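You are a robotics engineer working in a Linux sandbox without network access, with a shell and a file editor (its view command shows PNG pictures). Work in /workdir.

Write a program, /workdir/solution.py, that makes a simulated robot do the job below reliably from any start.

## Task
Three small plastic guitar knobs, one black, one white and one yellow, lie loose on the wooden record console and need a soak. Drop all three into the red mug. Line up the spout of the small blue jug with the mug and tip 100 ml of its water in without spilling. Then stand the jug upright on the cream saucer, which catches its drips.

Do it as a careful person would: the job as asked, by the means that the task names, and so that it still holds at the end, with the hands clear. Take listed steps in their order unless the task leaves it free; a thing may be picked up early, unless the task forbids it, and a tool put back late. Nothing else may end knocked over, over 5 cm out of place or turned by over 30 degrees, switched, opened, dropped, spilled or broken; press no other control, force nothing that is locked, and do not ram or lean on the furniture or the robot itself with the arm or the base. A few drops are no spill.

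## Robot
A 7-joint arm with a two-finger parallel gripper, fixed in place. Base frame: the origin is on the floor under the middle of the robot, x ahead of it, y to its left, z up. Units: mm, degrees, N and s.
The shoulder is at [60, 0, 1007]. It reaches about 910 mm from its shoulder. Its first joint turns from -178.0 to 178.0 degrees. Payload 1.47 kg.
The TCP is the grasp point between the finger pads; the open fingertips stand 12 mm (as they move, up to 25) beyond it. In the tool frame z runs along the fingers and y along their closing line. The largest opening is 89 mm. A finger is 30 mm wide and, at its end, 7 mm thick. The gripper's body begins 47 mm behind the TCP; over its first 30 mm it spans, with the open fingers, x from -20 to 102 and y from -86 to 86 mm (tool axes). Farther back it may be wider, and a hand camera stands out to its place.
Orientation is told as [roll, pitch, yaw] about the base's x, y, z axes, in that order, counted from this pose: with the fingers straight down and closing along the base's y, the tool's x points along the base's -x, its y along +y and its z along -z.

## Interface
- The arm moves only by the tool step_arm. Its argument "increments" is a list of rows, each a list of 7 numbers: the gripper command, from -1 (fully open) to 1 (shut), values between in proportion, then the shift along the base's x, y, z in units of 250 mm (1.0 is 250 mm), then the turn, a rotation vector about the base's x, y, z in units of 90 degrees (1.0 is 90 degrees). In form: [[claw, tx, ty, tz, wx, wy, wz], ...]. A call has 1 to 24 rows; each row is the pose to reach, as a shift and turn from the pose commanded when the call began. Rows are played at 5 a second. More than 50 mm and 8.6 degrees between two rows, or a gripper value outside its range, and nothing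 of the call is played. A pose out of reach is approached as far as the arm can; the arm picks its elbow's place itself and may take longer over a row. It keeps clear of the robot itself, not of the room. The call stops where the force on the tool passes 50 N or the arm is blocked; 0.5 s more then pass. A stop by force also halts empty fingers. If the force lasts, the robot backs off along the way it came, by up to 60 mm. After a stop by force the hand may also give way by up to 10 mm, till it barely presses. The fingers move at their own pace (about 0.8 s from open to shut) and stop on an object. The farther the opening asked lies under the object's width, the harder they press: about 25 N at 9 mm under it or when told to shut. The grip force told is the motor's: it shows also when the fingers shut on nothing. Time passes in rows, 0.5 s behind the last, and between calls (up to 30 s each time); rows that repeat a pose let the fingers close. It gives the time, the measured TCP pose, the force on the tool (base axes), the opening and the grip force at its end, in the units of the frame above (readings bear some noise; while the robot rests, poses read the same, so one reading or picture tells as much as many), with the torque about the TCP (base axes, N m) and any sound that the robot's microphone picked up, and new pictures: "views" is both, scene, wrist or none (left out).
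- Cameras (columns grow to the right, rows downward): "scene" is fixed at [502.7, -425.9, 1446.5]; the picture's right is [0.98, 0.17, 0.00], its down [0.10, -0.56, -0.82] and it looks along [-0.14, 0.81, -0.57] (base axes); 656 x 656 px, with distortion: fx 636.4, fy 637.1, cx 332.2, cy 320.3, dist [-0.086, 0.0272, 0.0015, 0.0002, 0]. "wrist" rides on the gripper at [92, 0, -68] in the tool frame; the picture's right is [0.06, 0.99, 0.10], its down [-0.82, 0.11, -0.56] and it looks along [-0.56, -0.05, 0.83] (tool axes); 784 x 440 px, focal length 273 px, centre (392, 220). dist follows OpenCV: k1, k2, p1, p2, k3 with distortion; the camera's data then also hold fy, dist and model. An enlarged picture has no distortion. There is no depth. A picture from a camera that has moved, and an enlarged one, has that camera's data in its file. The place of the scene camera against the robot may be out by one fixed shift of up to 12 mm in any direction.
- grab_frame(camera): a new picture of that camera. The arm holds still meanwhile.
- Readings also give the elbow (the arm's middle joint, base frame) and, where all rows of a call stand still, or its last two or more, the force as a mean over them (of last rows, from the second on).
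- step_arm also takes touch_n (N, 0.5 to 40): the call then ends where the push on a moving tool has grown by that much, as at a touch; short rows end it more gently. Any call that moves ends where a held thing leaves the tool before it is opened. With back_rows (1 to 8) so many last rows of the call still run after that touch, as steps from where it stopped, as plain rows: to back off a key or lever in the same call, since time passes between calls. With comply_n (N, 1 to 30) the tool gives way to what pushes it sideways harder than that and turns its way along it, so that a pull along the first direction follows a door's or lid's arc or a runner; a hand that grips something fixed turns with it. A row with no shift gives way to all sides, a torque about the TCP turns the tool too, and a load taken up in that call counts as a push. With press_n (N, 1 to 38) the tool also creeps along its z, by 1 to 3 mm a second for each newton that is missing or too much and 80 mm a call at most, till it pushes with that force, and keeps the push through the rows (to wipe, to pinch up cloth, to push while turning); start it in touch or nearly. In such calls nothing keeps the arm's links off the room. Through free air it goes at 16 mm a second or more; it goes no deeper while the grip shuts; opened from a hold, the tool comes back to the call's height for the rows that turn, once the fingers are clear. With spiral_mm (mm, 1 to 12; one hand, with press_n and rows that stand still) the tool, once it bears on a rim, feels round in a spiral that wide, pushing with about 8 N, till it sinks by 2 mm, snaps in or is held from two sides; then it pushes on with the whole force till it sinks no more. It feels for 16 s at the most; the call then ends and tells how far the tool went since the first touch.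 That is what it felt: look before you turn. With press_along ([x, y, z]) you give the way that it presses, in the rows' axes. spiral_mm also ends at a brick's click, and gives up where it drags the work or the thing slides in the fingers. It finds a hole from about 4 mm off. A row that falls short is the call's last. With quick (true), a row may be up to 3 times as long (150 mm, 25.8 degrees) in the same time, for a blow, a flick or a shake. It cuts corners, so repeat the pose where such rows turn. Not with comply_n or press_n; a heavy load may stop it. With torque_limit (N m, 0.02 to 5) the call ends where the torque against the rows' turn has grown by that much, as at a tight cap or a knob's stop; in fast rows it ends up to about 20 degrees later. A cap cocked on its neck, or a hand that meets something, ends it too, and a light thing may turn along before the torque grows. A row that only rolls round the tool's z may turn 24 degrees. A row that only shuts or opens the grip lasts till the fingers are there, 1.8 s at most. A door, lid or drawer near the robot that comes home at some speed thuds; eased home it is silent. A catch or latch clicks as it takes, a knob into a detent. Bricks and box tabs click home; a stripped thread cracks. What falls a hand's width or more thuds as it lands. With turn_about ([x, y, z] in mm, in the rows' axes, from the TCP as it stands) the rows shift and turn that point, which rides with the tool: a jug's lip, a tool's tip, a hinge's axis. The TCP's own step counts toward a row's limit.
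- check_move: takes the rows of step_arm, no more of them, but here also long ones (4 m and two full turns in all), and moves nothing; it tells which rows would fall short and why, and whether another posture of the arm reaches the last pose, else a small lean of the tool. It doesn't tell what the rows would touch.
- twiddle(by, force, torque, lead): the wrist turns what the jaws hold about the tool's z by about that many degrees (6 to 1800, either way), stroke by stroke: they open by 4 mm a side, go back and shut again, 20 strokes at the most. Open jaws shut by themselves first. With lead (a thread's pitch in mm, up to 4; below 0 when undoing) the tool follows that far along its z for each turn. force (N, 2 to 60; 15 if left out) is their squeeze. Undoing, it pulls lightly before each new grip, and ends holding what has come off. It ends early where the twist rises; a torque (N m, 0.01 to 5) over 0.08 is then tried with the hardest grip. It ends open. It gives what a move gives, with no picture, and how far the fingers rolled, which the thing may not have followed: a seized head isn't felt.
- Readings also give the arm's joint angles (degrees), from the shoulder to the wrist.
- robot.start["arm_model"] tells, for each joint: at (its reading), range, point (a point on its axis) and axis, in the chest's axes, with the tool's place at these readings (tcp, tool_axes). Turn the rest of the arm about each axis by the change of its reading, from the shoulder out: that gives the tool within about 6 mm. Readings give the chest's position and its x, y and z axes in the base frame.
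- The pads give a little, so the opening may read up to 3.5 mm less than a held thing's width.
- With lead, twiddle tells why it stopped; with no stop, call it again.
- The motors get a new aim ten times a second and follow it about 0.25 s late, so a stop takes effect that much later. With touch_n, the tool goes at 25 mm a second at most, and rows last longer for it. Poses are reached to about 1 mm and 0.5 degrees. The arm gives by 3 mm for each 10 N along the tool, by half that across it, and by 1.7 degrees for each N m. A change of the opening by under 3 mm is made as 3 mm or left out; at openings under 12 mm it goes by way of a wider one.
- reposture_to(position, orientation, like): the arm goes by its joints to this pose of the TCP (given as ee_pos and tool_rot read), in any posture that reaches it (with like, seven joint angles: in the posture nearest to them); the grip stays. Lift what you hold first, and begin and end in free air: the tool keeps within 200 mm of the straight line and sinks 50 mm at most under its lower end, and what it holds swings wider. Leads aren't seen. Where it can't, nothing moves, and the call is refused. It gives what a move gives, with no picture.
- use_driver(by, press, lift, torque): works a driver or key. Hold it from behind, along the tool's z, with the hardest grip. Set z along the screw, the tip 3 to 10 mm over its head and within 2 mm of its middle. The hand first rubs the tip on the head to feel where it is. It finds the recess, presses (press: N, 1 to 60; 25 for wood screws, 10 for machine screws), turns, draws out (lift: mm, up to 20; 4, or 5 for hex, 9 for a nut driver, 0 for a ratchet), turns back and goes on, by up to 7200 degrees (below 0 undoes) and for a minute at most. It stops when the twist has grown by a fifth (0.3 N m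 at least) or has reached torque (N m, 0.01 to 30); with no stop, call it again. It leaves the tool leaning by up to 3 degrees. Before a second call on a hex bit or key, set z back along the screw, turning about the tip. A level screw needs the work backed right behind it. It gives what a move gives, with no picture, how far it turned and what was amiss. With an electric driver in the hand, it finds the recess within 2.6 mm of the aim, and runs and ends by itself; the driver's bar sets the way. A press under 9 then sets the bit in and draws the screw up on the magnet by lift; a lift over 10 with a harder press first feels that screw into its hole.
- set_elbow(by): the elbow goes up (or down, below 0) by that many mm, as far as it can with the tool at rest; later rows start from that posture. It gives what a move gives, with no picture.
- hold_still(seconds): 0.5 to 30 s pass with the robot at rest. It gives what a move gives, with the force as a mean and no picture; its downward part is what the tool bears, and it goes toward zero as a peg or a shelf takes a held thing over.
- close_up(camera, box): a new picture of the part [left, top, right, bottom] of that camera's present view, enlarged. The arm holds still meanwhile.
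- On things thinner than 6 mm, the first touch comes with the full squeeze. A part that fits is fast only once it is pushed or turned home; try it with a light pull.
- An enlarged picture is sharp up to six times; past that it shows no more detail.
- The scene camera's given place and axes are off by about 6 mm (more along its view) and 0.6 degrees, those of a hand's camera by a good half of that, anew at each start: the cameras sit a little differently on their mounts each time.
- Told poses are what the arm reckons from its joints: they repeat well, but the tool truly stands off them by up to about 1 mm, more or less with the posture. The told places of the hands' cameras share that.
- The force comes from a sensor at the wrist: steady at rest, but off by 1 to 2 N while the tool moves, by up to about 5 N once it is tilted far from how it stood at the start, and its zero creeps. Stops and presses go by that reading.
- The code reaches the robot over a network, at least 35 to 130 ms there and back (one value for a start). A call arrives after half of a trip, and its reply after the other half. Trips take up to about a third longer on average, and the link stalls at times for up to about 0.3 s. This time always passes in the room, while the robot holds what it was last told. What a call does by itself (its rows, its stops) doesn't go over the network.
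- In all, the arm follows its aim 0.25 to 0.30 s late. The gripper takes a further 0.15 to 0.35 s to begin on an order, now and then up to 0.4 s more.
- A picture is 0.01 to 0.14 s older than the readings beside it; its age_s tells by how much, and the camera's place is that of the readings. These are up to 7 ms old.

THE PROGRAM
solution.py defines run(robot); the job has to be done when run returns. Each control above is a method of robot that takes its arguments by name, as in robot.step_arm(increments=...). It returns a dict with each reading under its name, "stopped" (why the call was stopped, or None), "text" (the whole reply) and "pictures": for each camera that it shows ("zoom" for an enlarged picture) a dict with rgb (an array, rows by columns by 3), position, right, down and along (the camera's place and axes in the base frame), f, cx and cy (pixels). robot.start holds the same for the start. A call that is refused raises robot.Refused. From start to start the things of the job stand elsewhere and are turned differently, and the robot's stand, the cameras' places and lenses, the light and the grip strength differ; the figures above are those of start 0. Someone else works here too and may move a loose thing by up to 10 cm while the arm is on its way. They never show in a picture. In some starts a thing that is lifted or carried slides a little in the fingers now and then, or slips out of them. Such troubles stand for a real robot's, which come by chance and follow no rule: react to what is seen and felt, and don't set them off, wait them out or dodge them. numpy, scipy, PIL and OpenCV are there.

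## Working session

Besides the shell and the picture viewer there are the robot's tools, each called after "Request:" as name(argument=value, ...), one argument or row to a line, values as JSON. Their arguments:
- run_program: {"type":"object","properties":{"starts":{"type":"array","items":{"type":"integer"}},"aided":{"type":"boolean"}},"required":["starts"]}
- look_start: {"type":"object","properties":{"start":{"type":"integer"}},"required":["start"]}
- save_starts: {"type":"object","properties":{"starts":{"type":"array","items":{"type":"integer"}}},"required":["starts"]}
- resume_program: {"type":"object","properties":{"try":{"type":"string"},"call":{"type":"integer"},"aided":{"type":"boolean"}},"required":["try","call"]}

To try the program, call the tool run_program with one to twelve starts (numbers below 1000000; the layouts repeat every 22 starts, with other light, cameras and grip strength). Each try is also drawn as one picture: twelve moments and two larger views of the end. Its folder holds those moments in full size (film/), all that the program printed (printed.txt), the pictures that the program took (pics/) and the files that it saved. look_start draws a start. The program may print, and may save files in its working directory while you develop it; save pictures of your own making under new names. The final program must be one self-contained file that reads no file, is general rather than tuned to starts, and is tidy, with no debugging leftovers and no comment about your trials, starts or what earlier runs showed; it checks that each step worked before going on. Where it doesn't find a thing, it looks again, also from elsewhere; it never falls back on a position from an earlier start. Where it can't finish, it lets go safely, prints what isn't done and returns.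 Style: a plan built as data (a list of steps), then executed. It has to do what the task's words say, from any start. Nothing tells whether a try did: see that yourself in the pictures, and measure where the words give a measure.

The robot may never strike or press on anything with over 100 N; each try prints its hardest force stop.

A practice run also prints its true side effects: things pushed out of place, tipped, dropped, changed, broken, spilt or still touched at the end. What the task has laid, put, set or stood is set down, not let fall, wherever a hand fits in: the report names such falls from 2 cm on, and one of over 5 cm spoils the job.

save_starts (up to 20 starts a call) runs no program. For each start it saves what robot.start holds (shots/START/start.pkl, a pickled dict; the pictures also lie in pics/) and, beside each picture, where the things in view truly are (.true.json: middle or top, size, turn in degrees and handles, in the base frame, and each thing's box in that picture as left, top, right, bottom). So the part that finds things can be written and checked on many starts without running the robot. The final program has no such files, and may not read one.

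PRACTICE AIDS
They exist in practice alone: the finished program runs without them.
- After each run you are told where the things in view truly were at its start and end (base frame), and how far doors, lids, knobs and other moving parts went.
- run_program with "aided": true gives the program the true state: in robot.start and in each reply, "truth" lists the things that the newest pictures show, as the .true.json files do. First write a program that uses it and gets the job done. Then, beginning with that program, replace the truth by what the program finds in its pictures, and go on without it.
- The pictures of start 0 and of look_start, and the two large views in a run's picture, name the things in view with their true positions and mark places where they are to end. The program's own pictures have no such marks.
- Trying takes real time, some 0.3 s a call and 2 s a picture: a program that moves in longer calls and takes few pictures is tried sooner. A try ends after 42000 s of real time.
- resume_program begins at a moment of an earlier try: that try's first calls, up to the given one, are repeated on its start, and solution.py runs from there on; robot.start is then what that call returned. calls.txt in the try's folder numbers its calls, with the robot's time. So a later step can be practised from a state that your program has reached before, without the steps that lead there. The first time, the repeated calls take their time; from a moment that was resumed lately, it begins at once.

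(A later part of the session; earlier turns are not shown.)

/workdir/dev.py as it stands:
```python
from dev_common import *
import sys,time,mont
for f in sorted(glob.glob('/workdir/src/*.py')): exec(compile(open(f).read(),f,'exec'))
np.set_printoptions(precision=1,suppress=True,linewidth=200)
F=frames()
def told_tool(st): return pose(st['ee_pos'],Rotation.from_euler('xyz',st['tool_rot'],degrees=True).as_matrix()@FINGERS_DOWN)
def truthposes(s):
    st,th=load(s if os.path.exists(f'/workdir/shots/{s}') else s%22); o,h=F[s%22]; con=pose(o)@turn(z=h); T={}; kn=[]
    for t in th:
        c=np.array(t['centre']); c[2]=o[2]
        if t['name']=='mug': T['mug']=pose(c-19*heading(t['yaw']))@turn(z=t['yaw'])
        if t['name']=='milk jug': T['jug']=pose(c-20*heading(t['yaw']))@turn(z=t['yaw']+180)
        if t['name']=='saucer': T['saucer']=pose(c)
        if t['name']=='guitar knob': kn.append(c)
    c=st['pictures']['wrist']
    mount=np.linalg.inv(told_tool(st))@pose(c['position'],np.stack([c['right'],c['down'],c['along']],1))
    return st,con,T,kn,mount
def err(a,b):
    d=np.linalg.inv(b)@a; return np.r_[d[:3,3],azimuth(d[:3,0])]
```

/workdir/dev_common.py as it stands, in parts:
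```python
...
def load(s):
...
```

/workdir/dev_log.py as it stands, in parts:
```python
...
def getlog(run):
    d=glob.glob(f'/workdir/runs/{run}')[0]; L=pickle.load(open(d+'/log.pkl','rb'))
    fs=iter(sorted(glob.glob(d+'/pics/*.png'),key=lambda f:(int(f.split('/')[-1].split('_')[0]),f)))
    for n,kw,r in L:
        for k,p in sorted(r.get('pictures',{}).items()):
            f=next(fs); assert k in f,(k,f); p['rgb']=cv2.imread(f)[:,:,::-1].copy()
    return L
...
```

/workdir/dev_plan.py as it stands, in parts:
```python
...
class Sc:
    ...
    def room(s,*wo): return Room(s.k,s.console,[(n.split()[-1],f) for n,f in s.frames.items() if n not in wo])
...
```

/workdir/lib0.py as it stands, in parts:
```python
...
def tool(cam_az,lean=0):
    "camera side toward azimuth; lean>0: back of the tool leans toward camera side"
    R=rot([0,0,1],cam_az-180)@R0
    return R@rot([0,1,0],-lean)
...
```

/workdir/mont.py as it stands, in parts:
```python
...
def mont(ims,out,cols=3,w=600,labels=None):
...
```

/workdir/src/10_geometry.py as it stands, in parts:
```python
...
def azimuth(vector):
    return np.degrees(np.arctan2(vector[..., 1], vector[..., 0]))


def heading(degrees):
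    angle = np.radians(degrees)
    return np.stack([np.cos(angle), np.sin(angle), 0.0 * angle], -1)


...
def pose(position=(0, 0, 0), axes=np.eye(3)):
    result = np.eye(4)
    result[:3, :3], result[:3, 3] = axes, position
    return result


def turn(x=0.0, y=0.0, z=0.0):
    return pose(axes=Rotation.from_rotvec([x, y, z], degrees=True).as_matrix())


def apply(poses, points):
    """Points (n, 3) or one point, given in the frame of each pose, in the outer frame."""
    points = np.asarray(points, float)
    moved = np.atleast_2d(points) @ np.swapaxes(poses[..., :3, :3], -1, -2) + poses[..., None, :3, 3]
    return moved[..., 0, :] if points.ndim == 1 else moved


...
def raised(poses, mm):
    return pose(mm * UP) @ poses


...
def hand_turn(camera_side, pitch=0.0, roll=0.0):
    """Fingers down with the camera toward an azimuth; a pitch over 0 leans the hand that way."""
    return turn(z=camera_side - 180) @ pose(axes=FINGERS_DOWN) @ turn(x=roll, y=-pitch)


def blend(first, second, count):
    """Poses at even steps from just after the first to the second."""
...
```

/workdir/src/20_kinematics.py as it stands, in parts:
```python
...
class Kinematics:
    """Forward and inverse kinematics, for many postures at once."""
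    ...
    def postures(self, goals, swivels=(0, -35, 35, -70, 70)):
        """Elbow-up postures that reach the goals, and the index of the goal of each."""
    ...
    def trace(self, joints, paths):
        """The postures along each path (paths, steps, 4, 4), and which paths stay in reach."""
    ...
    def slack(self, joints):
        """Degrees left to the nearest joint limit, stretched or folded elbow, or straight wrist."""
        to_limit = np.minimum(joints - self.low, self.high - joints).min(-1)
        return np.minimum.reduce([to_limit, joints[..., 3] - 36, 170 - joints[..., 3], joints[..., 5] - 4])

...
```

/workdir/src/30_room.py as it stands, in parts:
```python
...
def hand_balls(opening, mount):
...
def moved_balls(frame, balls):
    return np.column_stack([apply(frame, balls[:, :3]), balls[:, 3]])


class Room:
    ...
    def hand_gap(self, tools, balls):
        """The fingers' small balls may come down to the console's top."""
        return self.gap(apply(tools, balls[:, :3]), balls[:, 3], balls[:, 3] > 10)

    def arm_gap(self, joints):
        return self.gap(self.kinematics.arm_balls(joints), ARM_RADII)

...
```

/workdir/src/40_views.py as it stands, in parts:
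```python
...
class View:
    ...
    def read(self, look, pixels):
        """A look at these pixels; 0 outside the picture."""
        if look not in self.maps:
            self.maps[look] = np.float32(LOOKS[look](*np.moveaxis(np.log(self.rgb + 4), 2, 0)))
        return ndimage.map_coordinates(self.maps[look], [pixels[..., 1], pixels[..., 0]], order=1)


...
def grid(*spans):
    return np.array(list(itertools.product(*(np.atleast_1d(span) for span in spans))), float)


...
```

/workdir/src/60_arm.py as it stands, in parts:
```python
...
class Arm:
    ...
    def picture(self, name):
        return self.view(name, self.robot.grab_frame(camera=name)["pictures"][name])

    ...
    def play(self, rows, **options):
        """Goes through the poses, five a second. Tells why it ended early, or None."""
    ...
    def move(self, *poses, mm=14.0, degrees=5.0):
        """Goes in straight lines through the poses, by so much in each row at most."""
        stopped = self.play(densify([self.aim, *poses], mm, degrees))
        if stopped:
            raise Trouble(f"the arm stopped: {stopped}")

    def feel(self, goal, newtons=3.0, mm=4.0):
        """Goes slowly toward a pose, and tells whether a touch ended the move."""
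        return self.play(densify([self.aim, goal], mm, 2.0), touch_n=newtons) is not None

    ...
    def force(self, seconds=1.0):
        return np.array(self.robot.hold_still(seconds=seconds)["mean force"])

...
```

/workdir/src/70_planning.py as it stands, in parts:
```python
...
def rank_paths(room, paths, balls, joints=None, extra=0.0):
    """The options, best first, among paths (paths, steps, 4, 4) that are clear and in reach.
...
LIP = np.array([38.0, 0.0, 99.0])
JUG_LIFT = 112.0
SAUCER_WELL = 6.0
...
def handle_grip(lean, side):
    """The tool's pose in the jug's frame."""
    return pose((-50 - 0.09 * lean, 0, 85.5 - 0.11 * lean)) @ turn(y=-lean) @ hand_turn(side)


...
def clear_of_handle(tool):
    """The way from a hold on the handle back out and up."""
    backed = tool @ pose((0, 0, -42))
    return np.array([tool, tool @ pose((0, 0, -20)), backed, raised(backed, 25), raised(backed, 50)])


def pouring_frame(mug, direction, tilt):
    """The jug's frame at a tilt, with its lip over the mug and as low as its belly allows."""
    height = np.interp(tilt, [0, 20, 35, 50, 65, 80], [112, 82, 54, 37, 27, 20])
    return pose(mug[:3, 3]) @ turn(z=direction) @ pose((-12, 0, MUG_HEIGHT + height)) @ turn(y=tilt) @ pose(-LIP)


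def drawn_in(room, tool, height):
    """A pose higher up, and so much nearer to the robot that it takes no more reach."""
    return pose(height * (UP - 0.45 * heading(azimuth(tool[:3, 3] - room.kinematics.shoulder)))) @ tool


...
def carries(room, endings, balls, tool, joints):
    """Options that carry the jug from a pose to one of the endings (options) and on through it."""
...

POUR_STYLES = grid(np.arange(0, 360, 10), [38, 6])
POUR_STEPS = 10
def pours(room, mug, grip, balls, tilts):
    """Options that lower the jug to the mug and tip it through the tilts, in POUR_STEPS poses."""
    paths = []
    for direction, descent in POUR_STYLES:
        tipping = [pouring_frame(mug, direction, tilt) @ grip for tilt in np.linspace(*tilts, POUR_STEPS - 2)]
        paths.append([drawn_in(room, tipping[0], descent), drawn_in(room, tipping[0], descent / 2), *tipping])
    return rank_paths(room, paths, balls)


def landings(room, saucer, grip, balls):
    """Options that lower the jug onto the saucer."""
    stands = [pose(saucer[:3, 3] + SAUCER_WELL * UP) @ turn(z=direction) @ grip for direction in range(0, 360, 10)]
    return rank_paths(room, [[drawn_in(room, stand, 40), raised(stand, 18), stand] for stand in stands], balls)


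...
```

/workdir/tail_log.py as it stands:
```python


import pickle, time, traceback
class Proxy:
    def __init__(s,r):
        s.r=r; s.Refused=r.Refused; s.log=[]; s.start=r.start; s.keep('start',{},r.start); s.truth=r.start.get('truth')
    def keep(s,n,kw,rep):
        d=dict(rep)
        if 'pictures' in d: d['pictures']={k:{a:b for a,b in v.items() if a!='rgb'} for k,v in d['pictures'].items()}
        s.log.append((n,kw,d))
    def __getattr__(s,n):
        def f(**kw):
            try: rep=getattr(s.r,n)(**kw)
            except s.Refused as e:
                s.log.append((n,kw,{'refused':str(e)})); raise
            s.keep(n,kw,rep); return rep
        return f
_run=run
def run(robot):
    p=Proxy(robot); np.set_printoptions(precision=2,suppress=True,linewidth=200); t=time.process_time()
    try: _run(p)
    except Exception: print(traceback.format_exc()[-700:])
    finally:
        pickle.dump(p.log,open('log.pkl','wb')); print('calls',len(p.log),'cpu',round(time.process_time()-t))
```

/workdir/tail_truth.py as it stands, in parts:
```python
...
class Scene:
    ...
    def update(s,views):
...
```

```bash
cd /workdir && cat > t.py <<'E'
from dev_plan import *
for s in (1,11):
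  st,con,T,kn,mount=truthposes(s); k=Kinematics(st); sc=Sc(k,con,T); room=sc.room('jug')
  print(s,apply(np.linalg.inv(con),T['mug'][:3,3]),apply(np.linalg.inv(con),k.shoulder),azimuth(con[:3,0]))
  grip=handle_grip(3,90)
  balls = np.vstack([hand_balls(55, mount), moved_balls(np.linalg.inv(grip), JUG_BALLS)])
  for d in range(0,360,20):
    out=[]
    for side in (-90,90):
      grip=handle_grip(3,side)
      balls = np.vstack([hand_balls(55, mount), moved_balls(np.linalg.inv(grip), JUG_BALLS)])
      p=np.array([pouring_frame(T['mug'],d+azimuth(con[:3,0]),t)@grip for t in np.linspace(38,80,8)])
      q,i=k.postures(p[:1]); o=f'hg {room.hand_gap(p,balls).min():.0f}'
      if len(q):
        Q,fine=k.trace(q,np.repeat(p[None],len(q),0)); ag=room.arm_gap(Q).min(1); b=np.argmax(np.minimum(ag,20)+100*fine+k.slack(Q).min(1))
        o+=f' ag {ag[b]:.0f} {fine[b]} J4 {Q[b,:,3].min():.0f} end {Q[b,-1].round().astype(int)}'
      out.append(o)
    print(d,*out,sep=' | ')
E
python3 t.py
```

```text
1 [154.1 374.6   0. ] [-373.4  224.4  249.7] 48.05261887903553
0 | hg 10 ag -1 False J4 29 end [ 46  57  11  33   1 137 100] | hg 10 ag -1 False J4 29 end [ 47  58  10  30   3 138 -79]
20 | hg 10 ag 35 False J4 10 end [ 69  57  -4  35  -1 136  86] | hg 10 ag 35 False J4 10 end [ 69  57  -4  35  -1 136 -94]
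40 | hg -2 ag 25 False J4 24 end [ 79  71 -22  29 -16 148  50] | hg 4 ag 25 False J4 23 end [  78   74  -27   23   -7  153 -129]
60 | hg -7 ag -5 False J4 17 end [113  68 -64  46  -3 114  23] | hg -7 ag -5 False J4 16 end [ 113   68  -64   46   -3  114 -157]
80 | hg -9 ag 3 True J4 59 end [ 66  59  34  59 -76 135  47] | hg -9 ag 3 True J4 59 end [  66   59   34   59  -76  135 -133]
100 | hg -9 ag 21 True J4 88 end [ 90  39  -7  88 -60 100  41] | hg -9 ag 27 True J4 86 end [  60   45   36   86  -80  118 -133]
120 | hg -7 ag 44 True J4 103 end [ 51  33  41 106 -90 102  46] | hg -7 ag -104 False J4 108 end [146  81 -85 113   4  45 175]
140 | hg 1 ag 63 True J4 107 end [  43   22   42  122 -101   81   46] | hg 6 ag 20 False J4 109 end [106  18 -27 120 -87  62 175]
160 | hg -6 ag 64 True J4 110 end [  36   12   41  131 -120   60   51] | hg -6 ag 64 False J4 113 end [  85    8  -10  129 -111   49  175]
180 | hg -5 ag 64 True J4 112 end [  33    8   35  134 -149   42   66] | hg -5 ag -8 True J4 115 end [112  33 -41 139  24 -55 104]
200 | hg 7 ag 56 True J4 116 end [  24   32   42  141   -1  -61 -111] | hg 7 ag 27 True J4 112 end [105   8 -42 133 170  37 -78]
220 | hg -13 ag 55 True J4 116 end [ -15   72   84  142    4  -36 -167] | hg -13 ag 26 True J4 111 end [ 94   9 -38 134 135  48 -58]
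240 | hg -27 ag 55 True J4 114 end [ -23   76   84  136   -6   -3 -167] | hg -27 ag 29 True J4 109 end [ 89  16 -42 128 111  68 -48]
260 | hg -37 ag 54 False J4 109 end [ -22   77   85  123    1   28 -175] | hg -37 ag 29 True J4 106 end [ 82  27 -42 116  96  90 -45]
280 | hg -37 ag 55 False J4 105 end [ -14   83   86  105   -7   57 -175] | hg -37 ag 55 True J4 99 end [ 61  34 -22  99  78 101 -45]
300 | hg -27 ag 38 True J4 76 end [ 66  50 -35  76  78 125 133] | hg -27 ag 55 True J4 82 end [  4  67  67  82  15  87 -17]
320 | hg -13 ag 54 True J4 50 end [ 24  75  61  50  10 117 161] | hg -13 ag 54 True J4 50 end [ 24  75  61  50  10 117 -19]
340 | hg 10 ag 14 False J4 14 end [ 18  58  60  43   4 120 151] | hg 10 ag 14 False J4 14 end [ 18  58  61  44   4 120 -29]
11 [357.8 318.8   0. ] [-342.3  204.2  242. ] 47.110270222859995
0 | hg -47 | hg -47
20 | hg -47 | hg -47
40 | hg -47 | hg -47
60 | hg -34 | hg -34
80 | hg -13 | hg 10
100 | hg -15 | hg 10
120 | hg -18 ag 5 True J4 46 end [ 71  51   0  67 -81  79  27] | hg 10 ag -3 False J4 46 end [ 91  57 -37  68 -54  64 175]
140 | hg -8 ag 54 True J4 57 end [ 94  46 -39  87 -76  40  33] | hg 6 ag -27 True J4 58 end [116  84 -83  93  15  18 162]
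160 | hg -14 ag 55 True J4 60 end [  54   33   10   95 -122   43   43] | hg -14 ag 16 True J4 63 end [112  73 -73 103  16 -14 147]
180 | hg -15 ag 55 True J4 62 end [  43   33   17   95 -154   27   60] | hg -15 ag 55 True J4 65 end [ 92  53 -47 104   3 -38 125]
200 | hg -14 ag 55 True J4 65 end [  17   56   53  104   -3  -37 -131] | hg -14 ag 55 True J4 62 end [ 68  33 -14  95 152  28 -60]
220 | hg -7 ag 65 True J4 62 end [   0   74   69   99  -40  -11 -124] | hg -7 ag 53 True J4 60 end [ 59  34 -10  95 121  44 -42]
240 | hg -4 ag 67 True J4 57 end [  -3   84   83   92  -13   20 -164] | hg -17 ag 46 True J4 57 end [ 19  46  38  86  75  42 -33]
260 | hg 8 ag 30 False J4 46 end [  11   68   60   69   28   57 -175] | hg -15 ag 39 True J4 48 end [ 10  68  61  69  28  56 -12]
280 | hg 10 | hg -13
300 | hg -34 | hg -34
320 | hg -47 | hg -47
340 | hg -47 | hg -47
```

```bash
cd /workdir && cat > exp2.py <<'E'


def run(robot):
    robot.start.update(arm_model=AM); robot.start['pictures']={k:robot.grab_frame(camera=k)['pictures'][k] for k in ('scene','wrist')}
    arm=Arm(robot)
    def tr():
        arm.picture('wrist'); return [t for t in robot.log[-1][2]['truth'] if t['name']=='milk jug'][0]
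    def wall(az,lean,tipz,cam): return turn(z=az)@pose((26,0,tipz))@turn(x=-np.sign(az)*lean)@hand_turn(cam*np.sign(az))@pose((0,0,-25))
    def jj(lean,side,z): return pose((-49,0,z))@turn(y=-lean)@hand_turn(side)@pose((0,0,-21.7))
    for name,grip,op,th in TESTS(wall,jj):
        t=tr(); c=np.array(t['centre']); c[2]=Z0; jug=pose(c-20*heading(t['yaw']))@turn(z=t['yaw']+180)
        g=jug@grip; pre=g@pose((0,0,-60))
        arm.grip(op); arm.move(raised(pre,10),mm=25,degrees=8); arm.move(pre,g,mm=9); arm.grip(0)
        def rep():
            t=tr(); J=arm.tool@np.linalg.inv(grip)
            print(f"{np.degrees(np.arccos(min(1,J[2,2]))):.0f}:{t['tilt']} w{arm.width}",end=' | ')
        print(name,end=' '); rep(); arm.move(raised(g,90),mm=10); rep()
        def tip(a,b,step): arm.play(np.array([raised(jug,90)@pose(LIP-(0.6*t,0,0.3*t))@turn(y=t)@pose(-LIP)@grip for t in np.linspace(a,b,int(abs(b-a)/step)+1)]))
        tip(0,40,2); arm.force(8); rep()
        if th>40:
            for a,b in ((40,(40+th)/2),((40+th)/2,th)): tip(a,b,0.8); rep()
            arm.force(4); rep(); tip(th,40,2); rep()
        tip(40,0,3); rep(); print()
        arm.move(raised(g,12),mm=10); arm.feel(raised(g,-6)); arm.grip(op); arm.move(pre,raised(pre,10),mm=9)
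E
python3 - <<'E'
import pickle
L=pickle.load(open('/workdir/runs/016_start59/log.pkl','rb'))
open('/workdir/exp2h.py','w').write(f"\nAM={L[0][2]['arm_model']}\nZ0=770\n"+"TESTS=lambda wall,jj:[('J5',jj(5,-90,61),76,40),('J-3',jj(-3,-90,61),74,40),('J12',jj(12,-90,61),80,40),('W0',wall(135,0,74,90),32,40),('W15',wall(135,15,74,90),32,40),('W25',wall(120,25,76,90),32,76)]\n")
E
cat src/*.py exp2h.py exp2.py tail_log.py > solution.py
```

```text
(no output)
```

Request:
resume_program(
  try="016_start59",
  call=21,
  aided=true,
)

```text
start 59: the program ran to its end; ended at 145 s after 62 calls; force stops 0; side effects: milk jug tipped; milk jug is still touched; picture: runs/018_start59/film.png
truly, at the start (base frame, mm): guitar knob middle [382.0, 155.0, 777.0], turned 104.0 degrees; mug middle [446.0, 406.0, 817.0], turned 99.0 degrees; guitar knob middle [276.0, 289.0, 777.0], turned 36.0 degrees; guitar knob middle [403.0, 277.0, 777.0], turned 138.0 degrees; milk jug middle [566.0, 232.0, 820.0], turned 130.0 degrees; saucer middle [642.0, 456.0, 780.0], turned 159.0 degrees; record washer felt lips middle [356.0, 519.0, 932.0], slid to -0.0 (shut 0.0, open 4.0); record washer suction arm middle [400.0, 555.0, 939.0], turned to 0.0 degrees (shut 0.0, open 50.0); record washer platter middle [230.0, 655.0, 912.0], turned to -0.0 degrees (shut 0.0, open 360.0); disc case middle [497.0, 679.0, 1352.0], turned -50.0 degrees; disc case middle [480.0, 696.0, 1352.0], turned -50.0 degrees; disc case middle [472.0, 704.0, 1352.0], turned -50.0 degrees; record washer middle [243.0, 640.0, 876.0], turned -50.0 degrees; disc case middle [468.0, 716.0, 1352.0], turned -50.0 degrees; disc case middle [450.0, 732.0, 1352.0], turned -50.0 degrees; record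 washer vacuum switch middle [88.0, 512.0, 836.0], turned to -0.0 degrees (shut 0.0, open 50.0)
truly, at the end (base frame, mm): guitar knob middle [382.0, 155.0, 777.0], turned 104.0 degrees; mug middle [446.0, 406.0, 817.0], turned 99.0 degrees; guitar knob middle [276.0, 289.0, 777.0], turned 36.0 degrees; guitar knob middle [403.0, 277.0, 777.0], turned 138.0 degrees; milk jug middle [545.0, 257.0, 941.0], turned 133.0 degrees; saucer middle [642.0, 456.0, 780.0], turned 159.0 degrees; mixer phono pan knob middle [657.0, 145.0, 835.0], turned to 135.0 degrees (shut 0.0, open 270.0); mixer phono tone knob middle [691.0, 173.0, 835.0], turned to 135.0 degrees (shut 0.0, open 270.0); mixer phono mute button middle [622.0, 122.0, 828.0], slid to -0.0 (shut 0.0, open 3.0); mixer phono gain knob middle [725.0, 201.0, 835.0], turned to 135.0 degrees (shut 0.0, open 270.0); mixer tape pan knob middle [690.0, 105.0, 835.0], turned to 135.0 degrees (shut 0.0, open 270.0); mixer tape tone knob middle [724.0, 133.0, 835.0], turned to 135.0 degrees (shut 0.0, open 270.0); mixer tape mute button middle [655.0, 82.0, 828.0], slid to -0.0 (shut 0.0, open 3.0); mixer tape gain knob middle [758.0, 161.0, 835.0], turned to 135.0 degrees (shut 0.0, open 270.0); mixer phono fader middle [540.0, 48.0, 833.0], slid to 0.0 (shut 0.0, open 70.0); mixer synth pan knob middle [723.0, 65.0, 835.0], turned to 135.0 degrees (shut 0.0, open 270.0)
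truly, parts that move: record washer felt lips slides from 0 (shut) to 4 (open) mm: -0 at the start, -0 to -0 on the way, -0 at the end; record washer suction arm turns from 0 (shut) to 50 (open) degrees: 0 at the start, 0 to 0 on the way, 0 at the end; record washer platter turns from 0 (shut) to 360 (open) degrees: -0 at the start, -0 to -0 on the way, -0 at the end; record washer vacuum switch turns from 0 (shut) to 50 (open) degrees: -0 at the start, -0 to -0 on the way, -0 at the end; mixer phono mute button slides from 0 (shut) to 3 (open) mm: -0 at the start, -0 to -0 on the way, -0 at the end; mixer phono fader slides from 0 (shut) to 70 (open) mm: 0 at the start, 0 to 0 on the way, 0 at the end; mixer phono pan knob turns from 0 (shut) to 270 (open) degrees: 135 at the start, 135 to 135 on the way, 135 at the end; mixer phono tone knob turns from 0 (shut) to 270 (open) degrees: 135 at the start, 135 to 135 on the way, 135 at the end
J5 0:0 w55.8 | 0:0 w55.8 | 40:40 w55.8 | 0:0 w55.8 | 
J-3 0:0 w53.7 | 0:0 w53.7 | 40:39 w53.0 | 0:1 w53.0 | 
J12 0:2 w58.5 | 0:2 w58.5 | 40:34 w56.1 | 0:6 w56.1 | 
W0 1:2 w9.2 | 0:2 w9.2 | Traceback (most recent call last):
  File "solution.py", line 897, in run
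    try: _run(p)
         ~~~~^^^
  File "solution.py", line 871, in run
    tip(0,40,2); arm.force(8); rep()
    ~~~^^^^^^^^
  File "solution.py", line 870, in tip
    def tip(a,b,step): arm.play(np.array([raised(jug,90)@pose(LIP-(0.6*t,0,0.3*t))@turn(y=t)@pose(-LIP)@grip for t in np.linspace(a,b,int(abs(b-a)/step)+1)]))
                       ~~~~~~~~^^^^^^^^^^^^^^^^^^^^^^^^^^^^^^^^^^^^^^^^^^^^^^^^^^^^^^^^^^^^^^^^^^^^^^^^^^^^^^^^^^^^^^^^^^^^^^^^^^^^^^^^^^^^^^^^^^^^^^^^^^^^^^^
  File "solution.py", line 488, in play
    raise Trouble("the arm fell short of its aim")
<run_path>.Trouble: the arm fell short of its aim

calls 63 cpu 1
```

```bash
cd /workdir && sed -i 's/raised(g,90)/pose((-90,-40,90))@g/; s/raised(jug,90)/pose((-90,-40,90))@jug/; s/rep(); arm.move(pose/rep(); arm.move(raised(g,60),pose/; s/arm.move(raised(g,12),mm=10)/arm.move(raised(g,60),raised(g,12),mm=10)/' exp2.py && sed -i "s/^TESTS=.*/TESTS=lambda wall,jj:[('W0',wall(135,0,74,90),32,40),('W12',wall(135,12,74,90),32,40),('W20s',wall(120,20,84,90),32,40),('W25',wall(120,25,76,90),32,40),('W0',wall(135,0,72,90),32,76)]/" exp2h.py && cat src/*.py exp2h.py exp2.py tail_log.py > solution.py
```

```text
(no output)
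```

Request:
resume_program(
  try="016_start59",
  call=21,
  aided=true,
)

```text
start 59: the program ran to its end; ended at 101 s after 39 calls; force stops 0; side effects: none; picture: runs/019_start59/film.png
truly, at the start (base frame, mm): guitar knob middle [382.0, 155.0, 777.0], turned 104.0 degrees; mug middle [446.0, 406.0, 817.0], turned 99.0 degrees; guitar knob middle [276.0, 289.0, 777.0], turned 36.0 degrees; guitar knob middle [403.0, 277.0, 777.0], turned 138.0 degrees; milk jug middle [566.0, 232.0, 820.0], turned 130.0 degrees; saucer middle [642.0, 456.0, 780.0], turned 159.0 degrees; record washer felt lips middle [356.0, 519.0, 932.0], slid to -0.0 (shut 0.0, open 4.0); record washer suction arm middle [400.0, 555.0, 939.0], turned to 0.0 degrees (shut 0.0, open 50.0); record washer platter middle [230.0, 655.0, 912.0], turned to -0.0 degrees (shut 0.0, open 360.0); disc case middle [497.0, 679.0, 1352.0], turned -50.0 degrees; disc case middle [480.0, 696.0, 1352.0], turned -50.0 degrees; disc case middle [472.0, 704.0, 1352.0], turned -50.0 degrees; record washer middle [243.0, 640.0, 876.0], turned -50.0 degrees; disc case middle [468.0, 716.0, 1352.0], turned -50.0 degrees; disc case middle [450.0, 732.0, 1352.0], turned -50.0 degrees; record washer vacuum switch middle [88.0, 512.0, 836.0], turned to -0.0 degrees (shut 0.0, open 50.0)
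truly, at the end (base frame, mm): guitar knob middle [382.0, 155.0, 777.0], turned 104.0 degrees; mug middle [446.0, 406.0, 817.0], turned 99.0 degrees; guitar knob middle [276.0, 289.0, 777.0], turned 36.0 degrees; guitar knob middle [403.0, 277.0, 777.0], turned 138.0 degrees; milk jug middle [566.0, 236.0, 820.0], turned 133.0 degrees; saucer middle [642.0, 456.0, 780.0], turned 159.0 degrees; mixer phono pan knob middle [657.0, 145.0, 835.0], turned to 135.0 degrees (shut 0.0, open 270.0); mixer phono mute button middle [622.0, 122.0, 828.0], slid to -0.0 (shut 0.0, open 3.0); mixer phono tone knob middle [691.0, 173.0, 835.0], turned to 135.0 degrees (shut 0.0, open 270.0); mixer phono gain knob middle [725.0, 201.0, 835.0], turned to 135.0 degrees (shut 0.0, open 270.0); mixer tape pan knob middle [690.0, 105.0, 835.0], turned to 135.0 degrees (shut 0.0, open 270.0); mixer tape mute button middle [655.0, 82.0, 828.0], slid to -0.0 (shut 0.0, open 3.0); mixer tape tone knob middle [724.0, 133.0, 835.0], turned to 135.0 degrees (shut 0.0, open 270.0); mixer phono fader middle [540.0, 48.0, 833.0], slid to 0.0 (shut 0.0, open 70.0); mixer tape gain knob middle [758.0, 161.0, 835.0], turned to 135.0 degrees (shut 0.0, open 270.0); mixer tape fader middle [573.0, 8.0, 833.0], slid to 0.0 (shut 0.0, open 70.0)
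truly, parts that move: record washer felt lips slides from 0 (shut) to 4 (open) mm: -0 at the start, -0 to -0 on the way, -0 at the end; record washer suction arm turns from 0 (shut) to 50 (open) degrees: 0 at the start, 0 to 0 on the way, 0 at the end; record washer platter turns from 0 (shut) to 360 (open) degrees: -0 at the start, -0 to -0 on the way, -0 at the end; record washer vacuum switch turns from 0 (shut) to 50 (open) degrees: -0 at the start, -0 to -0 on the way, -0 at the end; mixer phono pan knob turns from 0 (shut) to 270 (open) degrees: 135 at the start, 135 to 135 on the way, 135 at the end; mixer phono mute button slides from 0 (shut) to 3 (open) mm: -0 at the start, -0 to -0 on the way, -0 at the end; mixer phono tone knob turns from 0 (shut) to 270 (open) degrees: 135 at the start, 135 to 135 on the way, 135 at the end; mixer phono gain knob turns from 0 (shut) to 270 (open) degrees: 135 at the start, 135 to 135 on the way, 135 at the end
W0 0:2 w9.2 | 0:2 w9.2 | 40:42 w9.2 | 0:2 w9.2 | 
W12 1:1 w10.5 | 0:2 w10.5 | 40:41 w10.5 | 0:2 w10.5 | 
Traceback (most recent call last):
  File "solution.py", line 897, in run
    try: _run(p)
         ~~~~^^^
  File "solution.py", line 865, in run
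    arm.grip(op); arm.move(raised(pre,10),mm=25,degrees=8); arm.move(pre,g,mm=9); arm.grip(0)
                  ~~~~~~~~^^^^^^^^^^^^^^^^^^^^^^^^^^^^^^^^
  File "solution.py", line 494, in move
    stopped = self.play(densify([self.aim, *poses], mm, degrees))
  File "solution.py", line 488, in play
    raise Trouble("the arm fell short of its aim")
<run_path>.Trouble: the arm fell short of its aim

calls 40 cpu 1
```

```bash
cd /workdir && ls runs/019_start59/pics | head -30 | tr '\n' ' '; python3 - <<'E'
import pickle,glob,cv2,mont
L=pickle.load(open('/workdir/runs/019_start59/log.pkl','rb'))
print(L[-1][2]['text'][:700])
fs=sorted(glob.glob('runs/019_start59/pics/*wrist.png')); gs=sorted(glob.glob('runs/018_start59/pics/*wrist.png'))
mont.mont([cv2.imread(f) for f in [fs[-10],fs[-8],fs[-5],fs[-3],gs[-17],gs[-15]]],'v/m.jpg',3,640,['W0','W0 40','W12','W12 40','J5','J5 40'])
E
```

```text
026_zoom.json 026_zoom.png 027_scene.json 027_scene.png 028_wrist.json 028_wrist.png 029_wrist.json 029_wrist.png 035_wrist.json 035_wrist.png 038_wrist.json 038_wrist.png 042_wrist.json 042_wrist.png 044_wrist.json 044_wrist.png 051_wrist.json 051_wrist.png 057_wrist.json 057_wrist.png 059_wrist.json 059_wrist.png 064_wrist.json 064_wrist.png 066_wrist.json 066_wrist.png 073_wrist.json 073_wrist.png time_s: 100.6
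ee_pos: [560.7, 250.5, 940.2]
tool_rot: [-0.1, -16.7, -11.0]
contact_force: [0.3, 0.2, -1.2]
ft_torque: [-0.03, 0.0, 0.0]
width: 32.0
gripper_force: 0.1
joint angles: [91.0, 94.1, -114.6, 107.1, 88.0, 98.1, 175.4]
elbow: [103.1, 295.2, 1008.1]
out of reach, approached as far as the arm can: row 3 (row 3: joint 7 at its end (1 is at the shoulder); short by 5.0 mm and 7.0 degrees)
joints allow a turn about the tool's z of: [0.0, -350.0]
chest position: [-0.0, 0.0, 1006.9]
chest axes: [[1.0, 0.0001, 0.0], [-0.0001, 1.0, 0.0], [0.0, 0.0, 1.0]]
```

View /workdir/v/m.jpg

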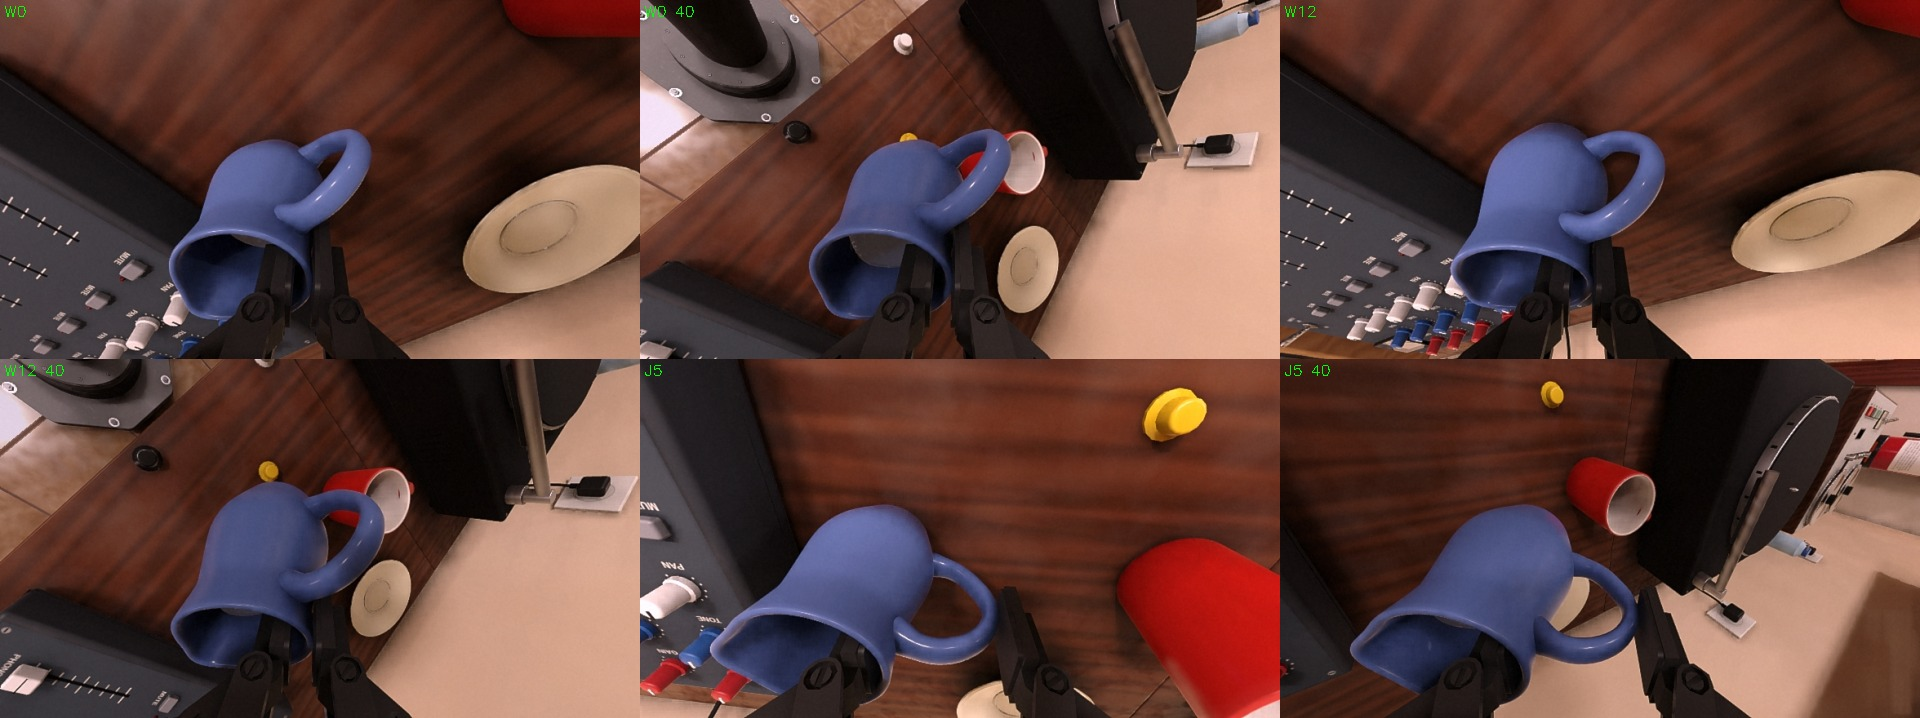

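```bash
cd /workdir
python3 - <<'E'
import re
p='/workdir/src/70_planning.py'; s=open(p).read()
s=s.replace('''def pouring_frame(mug, direction, tilt):
    """The jug's frame at a tilt, with its lip over the mug and as low as its belly allows."""
    height = np.interp(tilt, [0, 20, 35, 50, 65, 80], [112, 82, 54, 37, 27, 20])
    return pose(mug[:3, 3]) @ turn(z=direction) @ pose((-12, 0, MUG_HEIGHT + height)) @ turn(y=tilt) @ pose(-LIP)
''','''def pouring_frame(mug, style, tilt):
    """The jug's frame at a tilt, with its lip over the mug and as low as its belly allows."""
    direction, ahead = style[:2]
    height = np.interp(tilt, [0, 20, 35, 50, 65, 80], [112, 82, 54, 37, 27, 20]) + ahead
    return pose(mug[:3, 3]) @ turn(z=direction) @ pose((ahead - 12, 0, MUG_HEIGHT + height)) @ turn(y=tilt) @ pose(-LIP)
''')
s=s.replace("POUR_STYLES = grid(np.arange(0, 360, 10), [38, 6])","POUR_STYLES = grid(np.arange(0, 360, 7.5), [0, 10], [38, 6])")
s=s.replace('''    for direction, descent in POUR_STYLES:
        tipping = [pouring_frame(mug, direction, tilt) @ grip for tilt in np.linspace(*tilts, POUR_STEPS - 2)]
        paths.append([drawn_in(room, tipping[0], descent), drawn_in(room, tipping[0], descent / 2), *tipping])
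    return rank_paths(room, paths, balls)''','''    for style in POUR_STYLES:
        tipping = [pouring_frame(mug, style, tilt) @ grip for tilt in np.linspace(*tilts, POUR_STEPS - 2)]
        paths.append([drawn_in(room, tipping[0], style[2]), drawn_in(room, tipping[0], style[2] / 2), *tipping])
    return rank_paths(room, paths, balls, extra=POUR_STYLES[:, 1] / 20)''')
s=s.replace('''    stands = [pose(saucer[:3, 3] + SAUCER_WELL * UP) @ turn(z=direction) @ grip for direction in range(0, 360, 10)]
    return rank_paths(room, [[drawn_in(room, stand, 40), raised(stand, 18), stand] for stand in stands], balls)''','''    heel = pose((-25, 0, 0))
    styles = grid(np.arange(0, 360, 10), [0, 5, 9])
    stands = [pose(saucer[:3, 3] + SAUCER_WELL * UP) @ turn(z=direction) @ pose((-lean / 2, 0, 0)) @ heel @ turn(y=-lean) @ np.linalg.inv(heel) @ grip for direction, lean in styles]
    return rank_paths(room, [[drawn_in(room, stand, 40), drawn_in(room, stand, 15), stand] for stand in stands], balls, extra=styles[:, 1] / 4)''')
open(p,'w').write(s)
E
cat > t.py <<'E'
from dev_plan import *
def wall(az,lean,tipz,cam): return turn(z=az)@pose((26,0,tipz))@turn(x=-np.sign(az)*lean)@hand_turn(cam*np.sign(az))@pose((0,0,-25))
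def jj(lean,side,z): return pose((-49,0,z))@turn(y=-lean)@hand_turn(side)@pose((0,0,-21.7))
H={'Ja':(jj(5,-90,61),56),'Jb':(jj(5,90,61),56),'W0a':(wall(125,0,74,90),9),'W0b':(wall(-125,0,74,90),9),'W15a':(wall(125,15,74,90),9),'W15b':(wall(-125,15,74,90),9)}
for s in map(int,sys.argv[1:]):
  st,con,T,kn,mount=truthposes(s); k=Kinematics(st); sc=Sc(k,con,T); out=[]
  jug,mug,saucer=T['jug'],T['mug'],T['saucer']; room,beyond=sc.room('jug'),sc.room('jug','saucer')
  for n,(grip,w) in H.items():
        balls = np.vstack([hand_balls(w, mount), moved_balls(np.linalg.inv(grip), JUG_BALLS)])
        path = np.concatenate([clear_of_handle(jug @ grip)[::-1], blend(jug @ grip, raised(jug @ grip, JUG_LIFT), 4)])
        G=rank_paths(room, [path], hand_balls(w+20, mount))
        P=pours(room,mug,grip,balls,(38,80)); S=landings(beyond,saucer,grip,balls); best=99
        for g in G[:3] if S else []:
            for p in carries(room,P,balls,path[-1],g.postures[-1])[:7:3]:
                for t in carries(beyond,S,balls,p.path[-POUR_STEPS],p.postures[-POUR_STEPS])[:1]: best=min(best,g.cost+p.cost+t.cost)
        out.append(f'{n} {len(set(p.index for p in P))}/{len(set(p.index for p in S))} {best:.1f}'.replace('99.0','--'))
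  print(s,*out,sep=' | ')
E
(python3 t.py 0 1 2 3 4 5 6 7 8 9 10 > /tmp/a & python3 t.py 11 12 13 14 15 16 17 18 19 20 21 > /tmp/b; wait; cat /tmp/a /tmp/b)
```

```text
0 | Ja 71/28 4.1 | Jb 49/28 3.0 | W0a 81/7 4.0 | W0b 63/7 3.9 | W15a 85/29 3.2 | W15b 72/29 3.1
1 | Ja 14/49 3.0 | Jb 6/48 4.1 | W0a 2/45 3.6 | W0b 2/46 -- | W15a 4/49 3.7 | W15b 8/49 4.1
2 | Ja 33/33 3.0 | Jb 32/33 3.9 | W0a 24/24 3.5 | W0b 28/24 4.2 | W15a 42/41 3.0 | W15b 42/37 3.2
3 | Ja 0/53 -- | Jb 2/53 6.9 | W0a 19/58 3.5 | W0b 34/58 3.1 | W15a 13/54 5.0 | W15b 9/53 5.0
4 | Ja 84/58 2.6 | Jb 57/58 2.7 | W0a 50/66 2.6 | W0b 38/65 3.8 | W15a 87/57 2.5 | W15b 81/57 3.6
5 | Ja 48/12 3.6 | Jb 30/12 4.3 | W0a 18/0 -- | W0b 16/0 -- | W15a 34/12 4.0 | W15b 29/12 4.3
6 | Ja 133/77 2.7 | Jb 100/77 2.8 | W0a 70/100 2.8 | W0b 52/99 2.9 | W15a 131/75 2.6 | W15b 105/75 2.8
7 | Ja 40/88 2.7 | Jb 10/88 4.0 | W0a 22/108 2.6 | W0b 0/108 -- | W15a 30/86 2.6 | W15b 13/86 4.3
8 | Ja 86/44 2.6 | Jb 56/44 2.6 | W0a 37/30 3.2 | W0b 18/30 4.0 | W15a 76/44 2.6 | W15b 46/44 3.1
9 | Ja 42/103 3.6 | Jb 4/103 5.4 | W0a 22/108 2.6 | W0b 0/108 -- | W15a 38/108 2.6 | W15b 11/106 4.8
10 | Ja 52/12 3.3 | Jb 52/12 4.7 | W0a 56/0 -- | W0b 50/0 -- | W15a 76/17 3.4 | W15b 81/16 3.9
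11 | Ja 2/64 -- | Jb 0/64 -- | W0a 6/87 4.5 | W0b 14/85 3.6 | W15a 10/66 4.5 | W15b 17/65 3.0
12 | Ja 22/45 2.9 | Jb 0/42 -- | W0a 10/40 4.1 | W0b 0/39 -- | W15a 16/47 3.0 | W15b 4/47 --
13 | Ja 44/96 4.5 | Jb 20/96 3.4 | W0a 29/108 2.8 | W0b 16/108 3.6 | W15a 44/97 2.7 | W15b 42/97 2.7
14 | Ja 30/47 2.9 | Jb 11/47 6.9 | W0a 12/40 3.3 | W0b 8/40 4.7 | W15a 26/47 2.9 | W15b 22/47 3.7
15 | Ja 77/42 3.2 | Jb 52/42 2.7 | W0a 46/24 3.4 | W0b 36/23 3.7 | W15a 79/42 2.9 | W15b 77/41 2.9
16 | Ja 40/63 2.7 | Jb 22/65 3.7 | W0a 26/82 2.6 | W0b 20/84 4.2 | W15a 45/63 4.1 | W15b 48/64 3.4
17 | Ja 72/48 2.5 | Jb 62/45 3.2 | W0a 38/43 2.8 | W0b 35/41 3.4 | W15a 60/47 2.7 | W15b 58/48 2.9
18 | Ja 44/55 2.6 | Jb 24/55 3.3 | W0a 20/88 2.7 | W0b 12/88 -- | W15a 31/67 2.7 | W15b 22/66 3.9
19 | Ja 101/51 2.6 | Jb 78/45 3.2 | W0a 56/46 2.7 | W0b 44/45 3.3 | W15a 108/50 2.6 | W15b 94/50 3.2
20 | Ja 46/20 3.7 | Jb 35/20 4.7 | W0a 36/4 4.9 | W0b 44/4 5.0 | W15a 47/24 5.2 | W15b 47/24 4.7
21 | Ja 46/35 4.0 | Jb 14/35 3.9 | W0a 23/14 3.9 | W0b 6/13 5.5 | W15a 32/35 3.2 | W15b 21/33 3.6
```

```bash
cd /workdir && python3 - <<'E'
from dev_log import *
L=getlog('016_start59'); M=getlog('016_start51')
ims=[]
for G in (L,M):
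    for i,(n,kw,r) in enumerate(G):
        if n=='close_up' and kw['camera']=='wrist': ims.append(r['pictures']['zoom']['rgb'][:,:,::-1].copy()); print(i,ims[-1].shape)
mont.mont(ims,'v/m.jpg',3,640,['a']*len(ims))
E
```

```text
11 (440, 784, 3)
14 (440, 784, 3)
11 (440, 784, 3)
14 (440, 784, 3)
43 (440, 784, 3)
```

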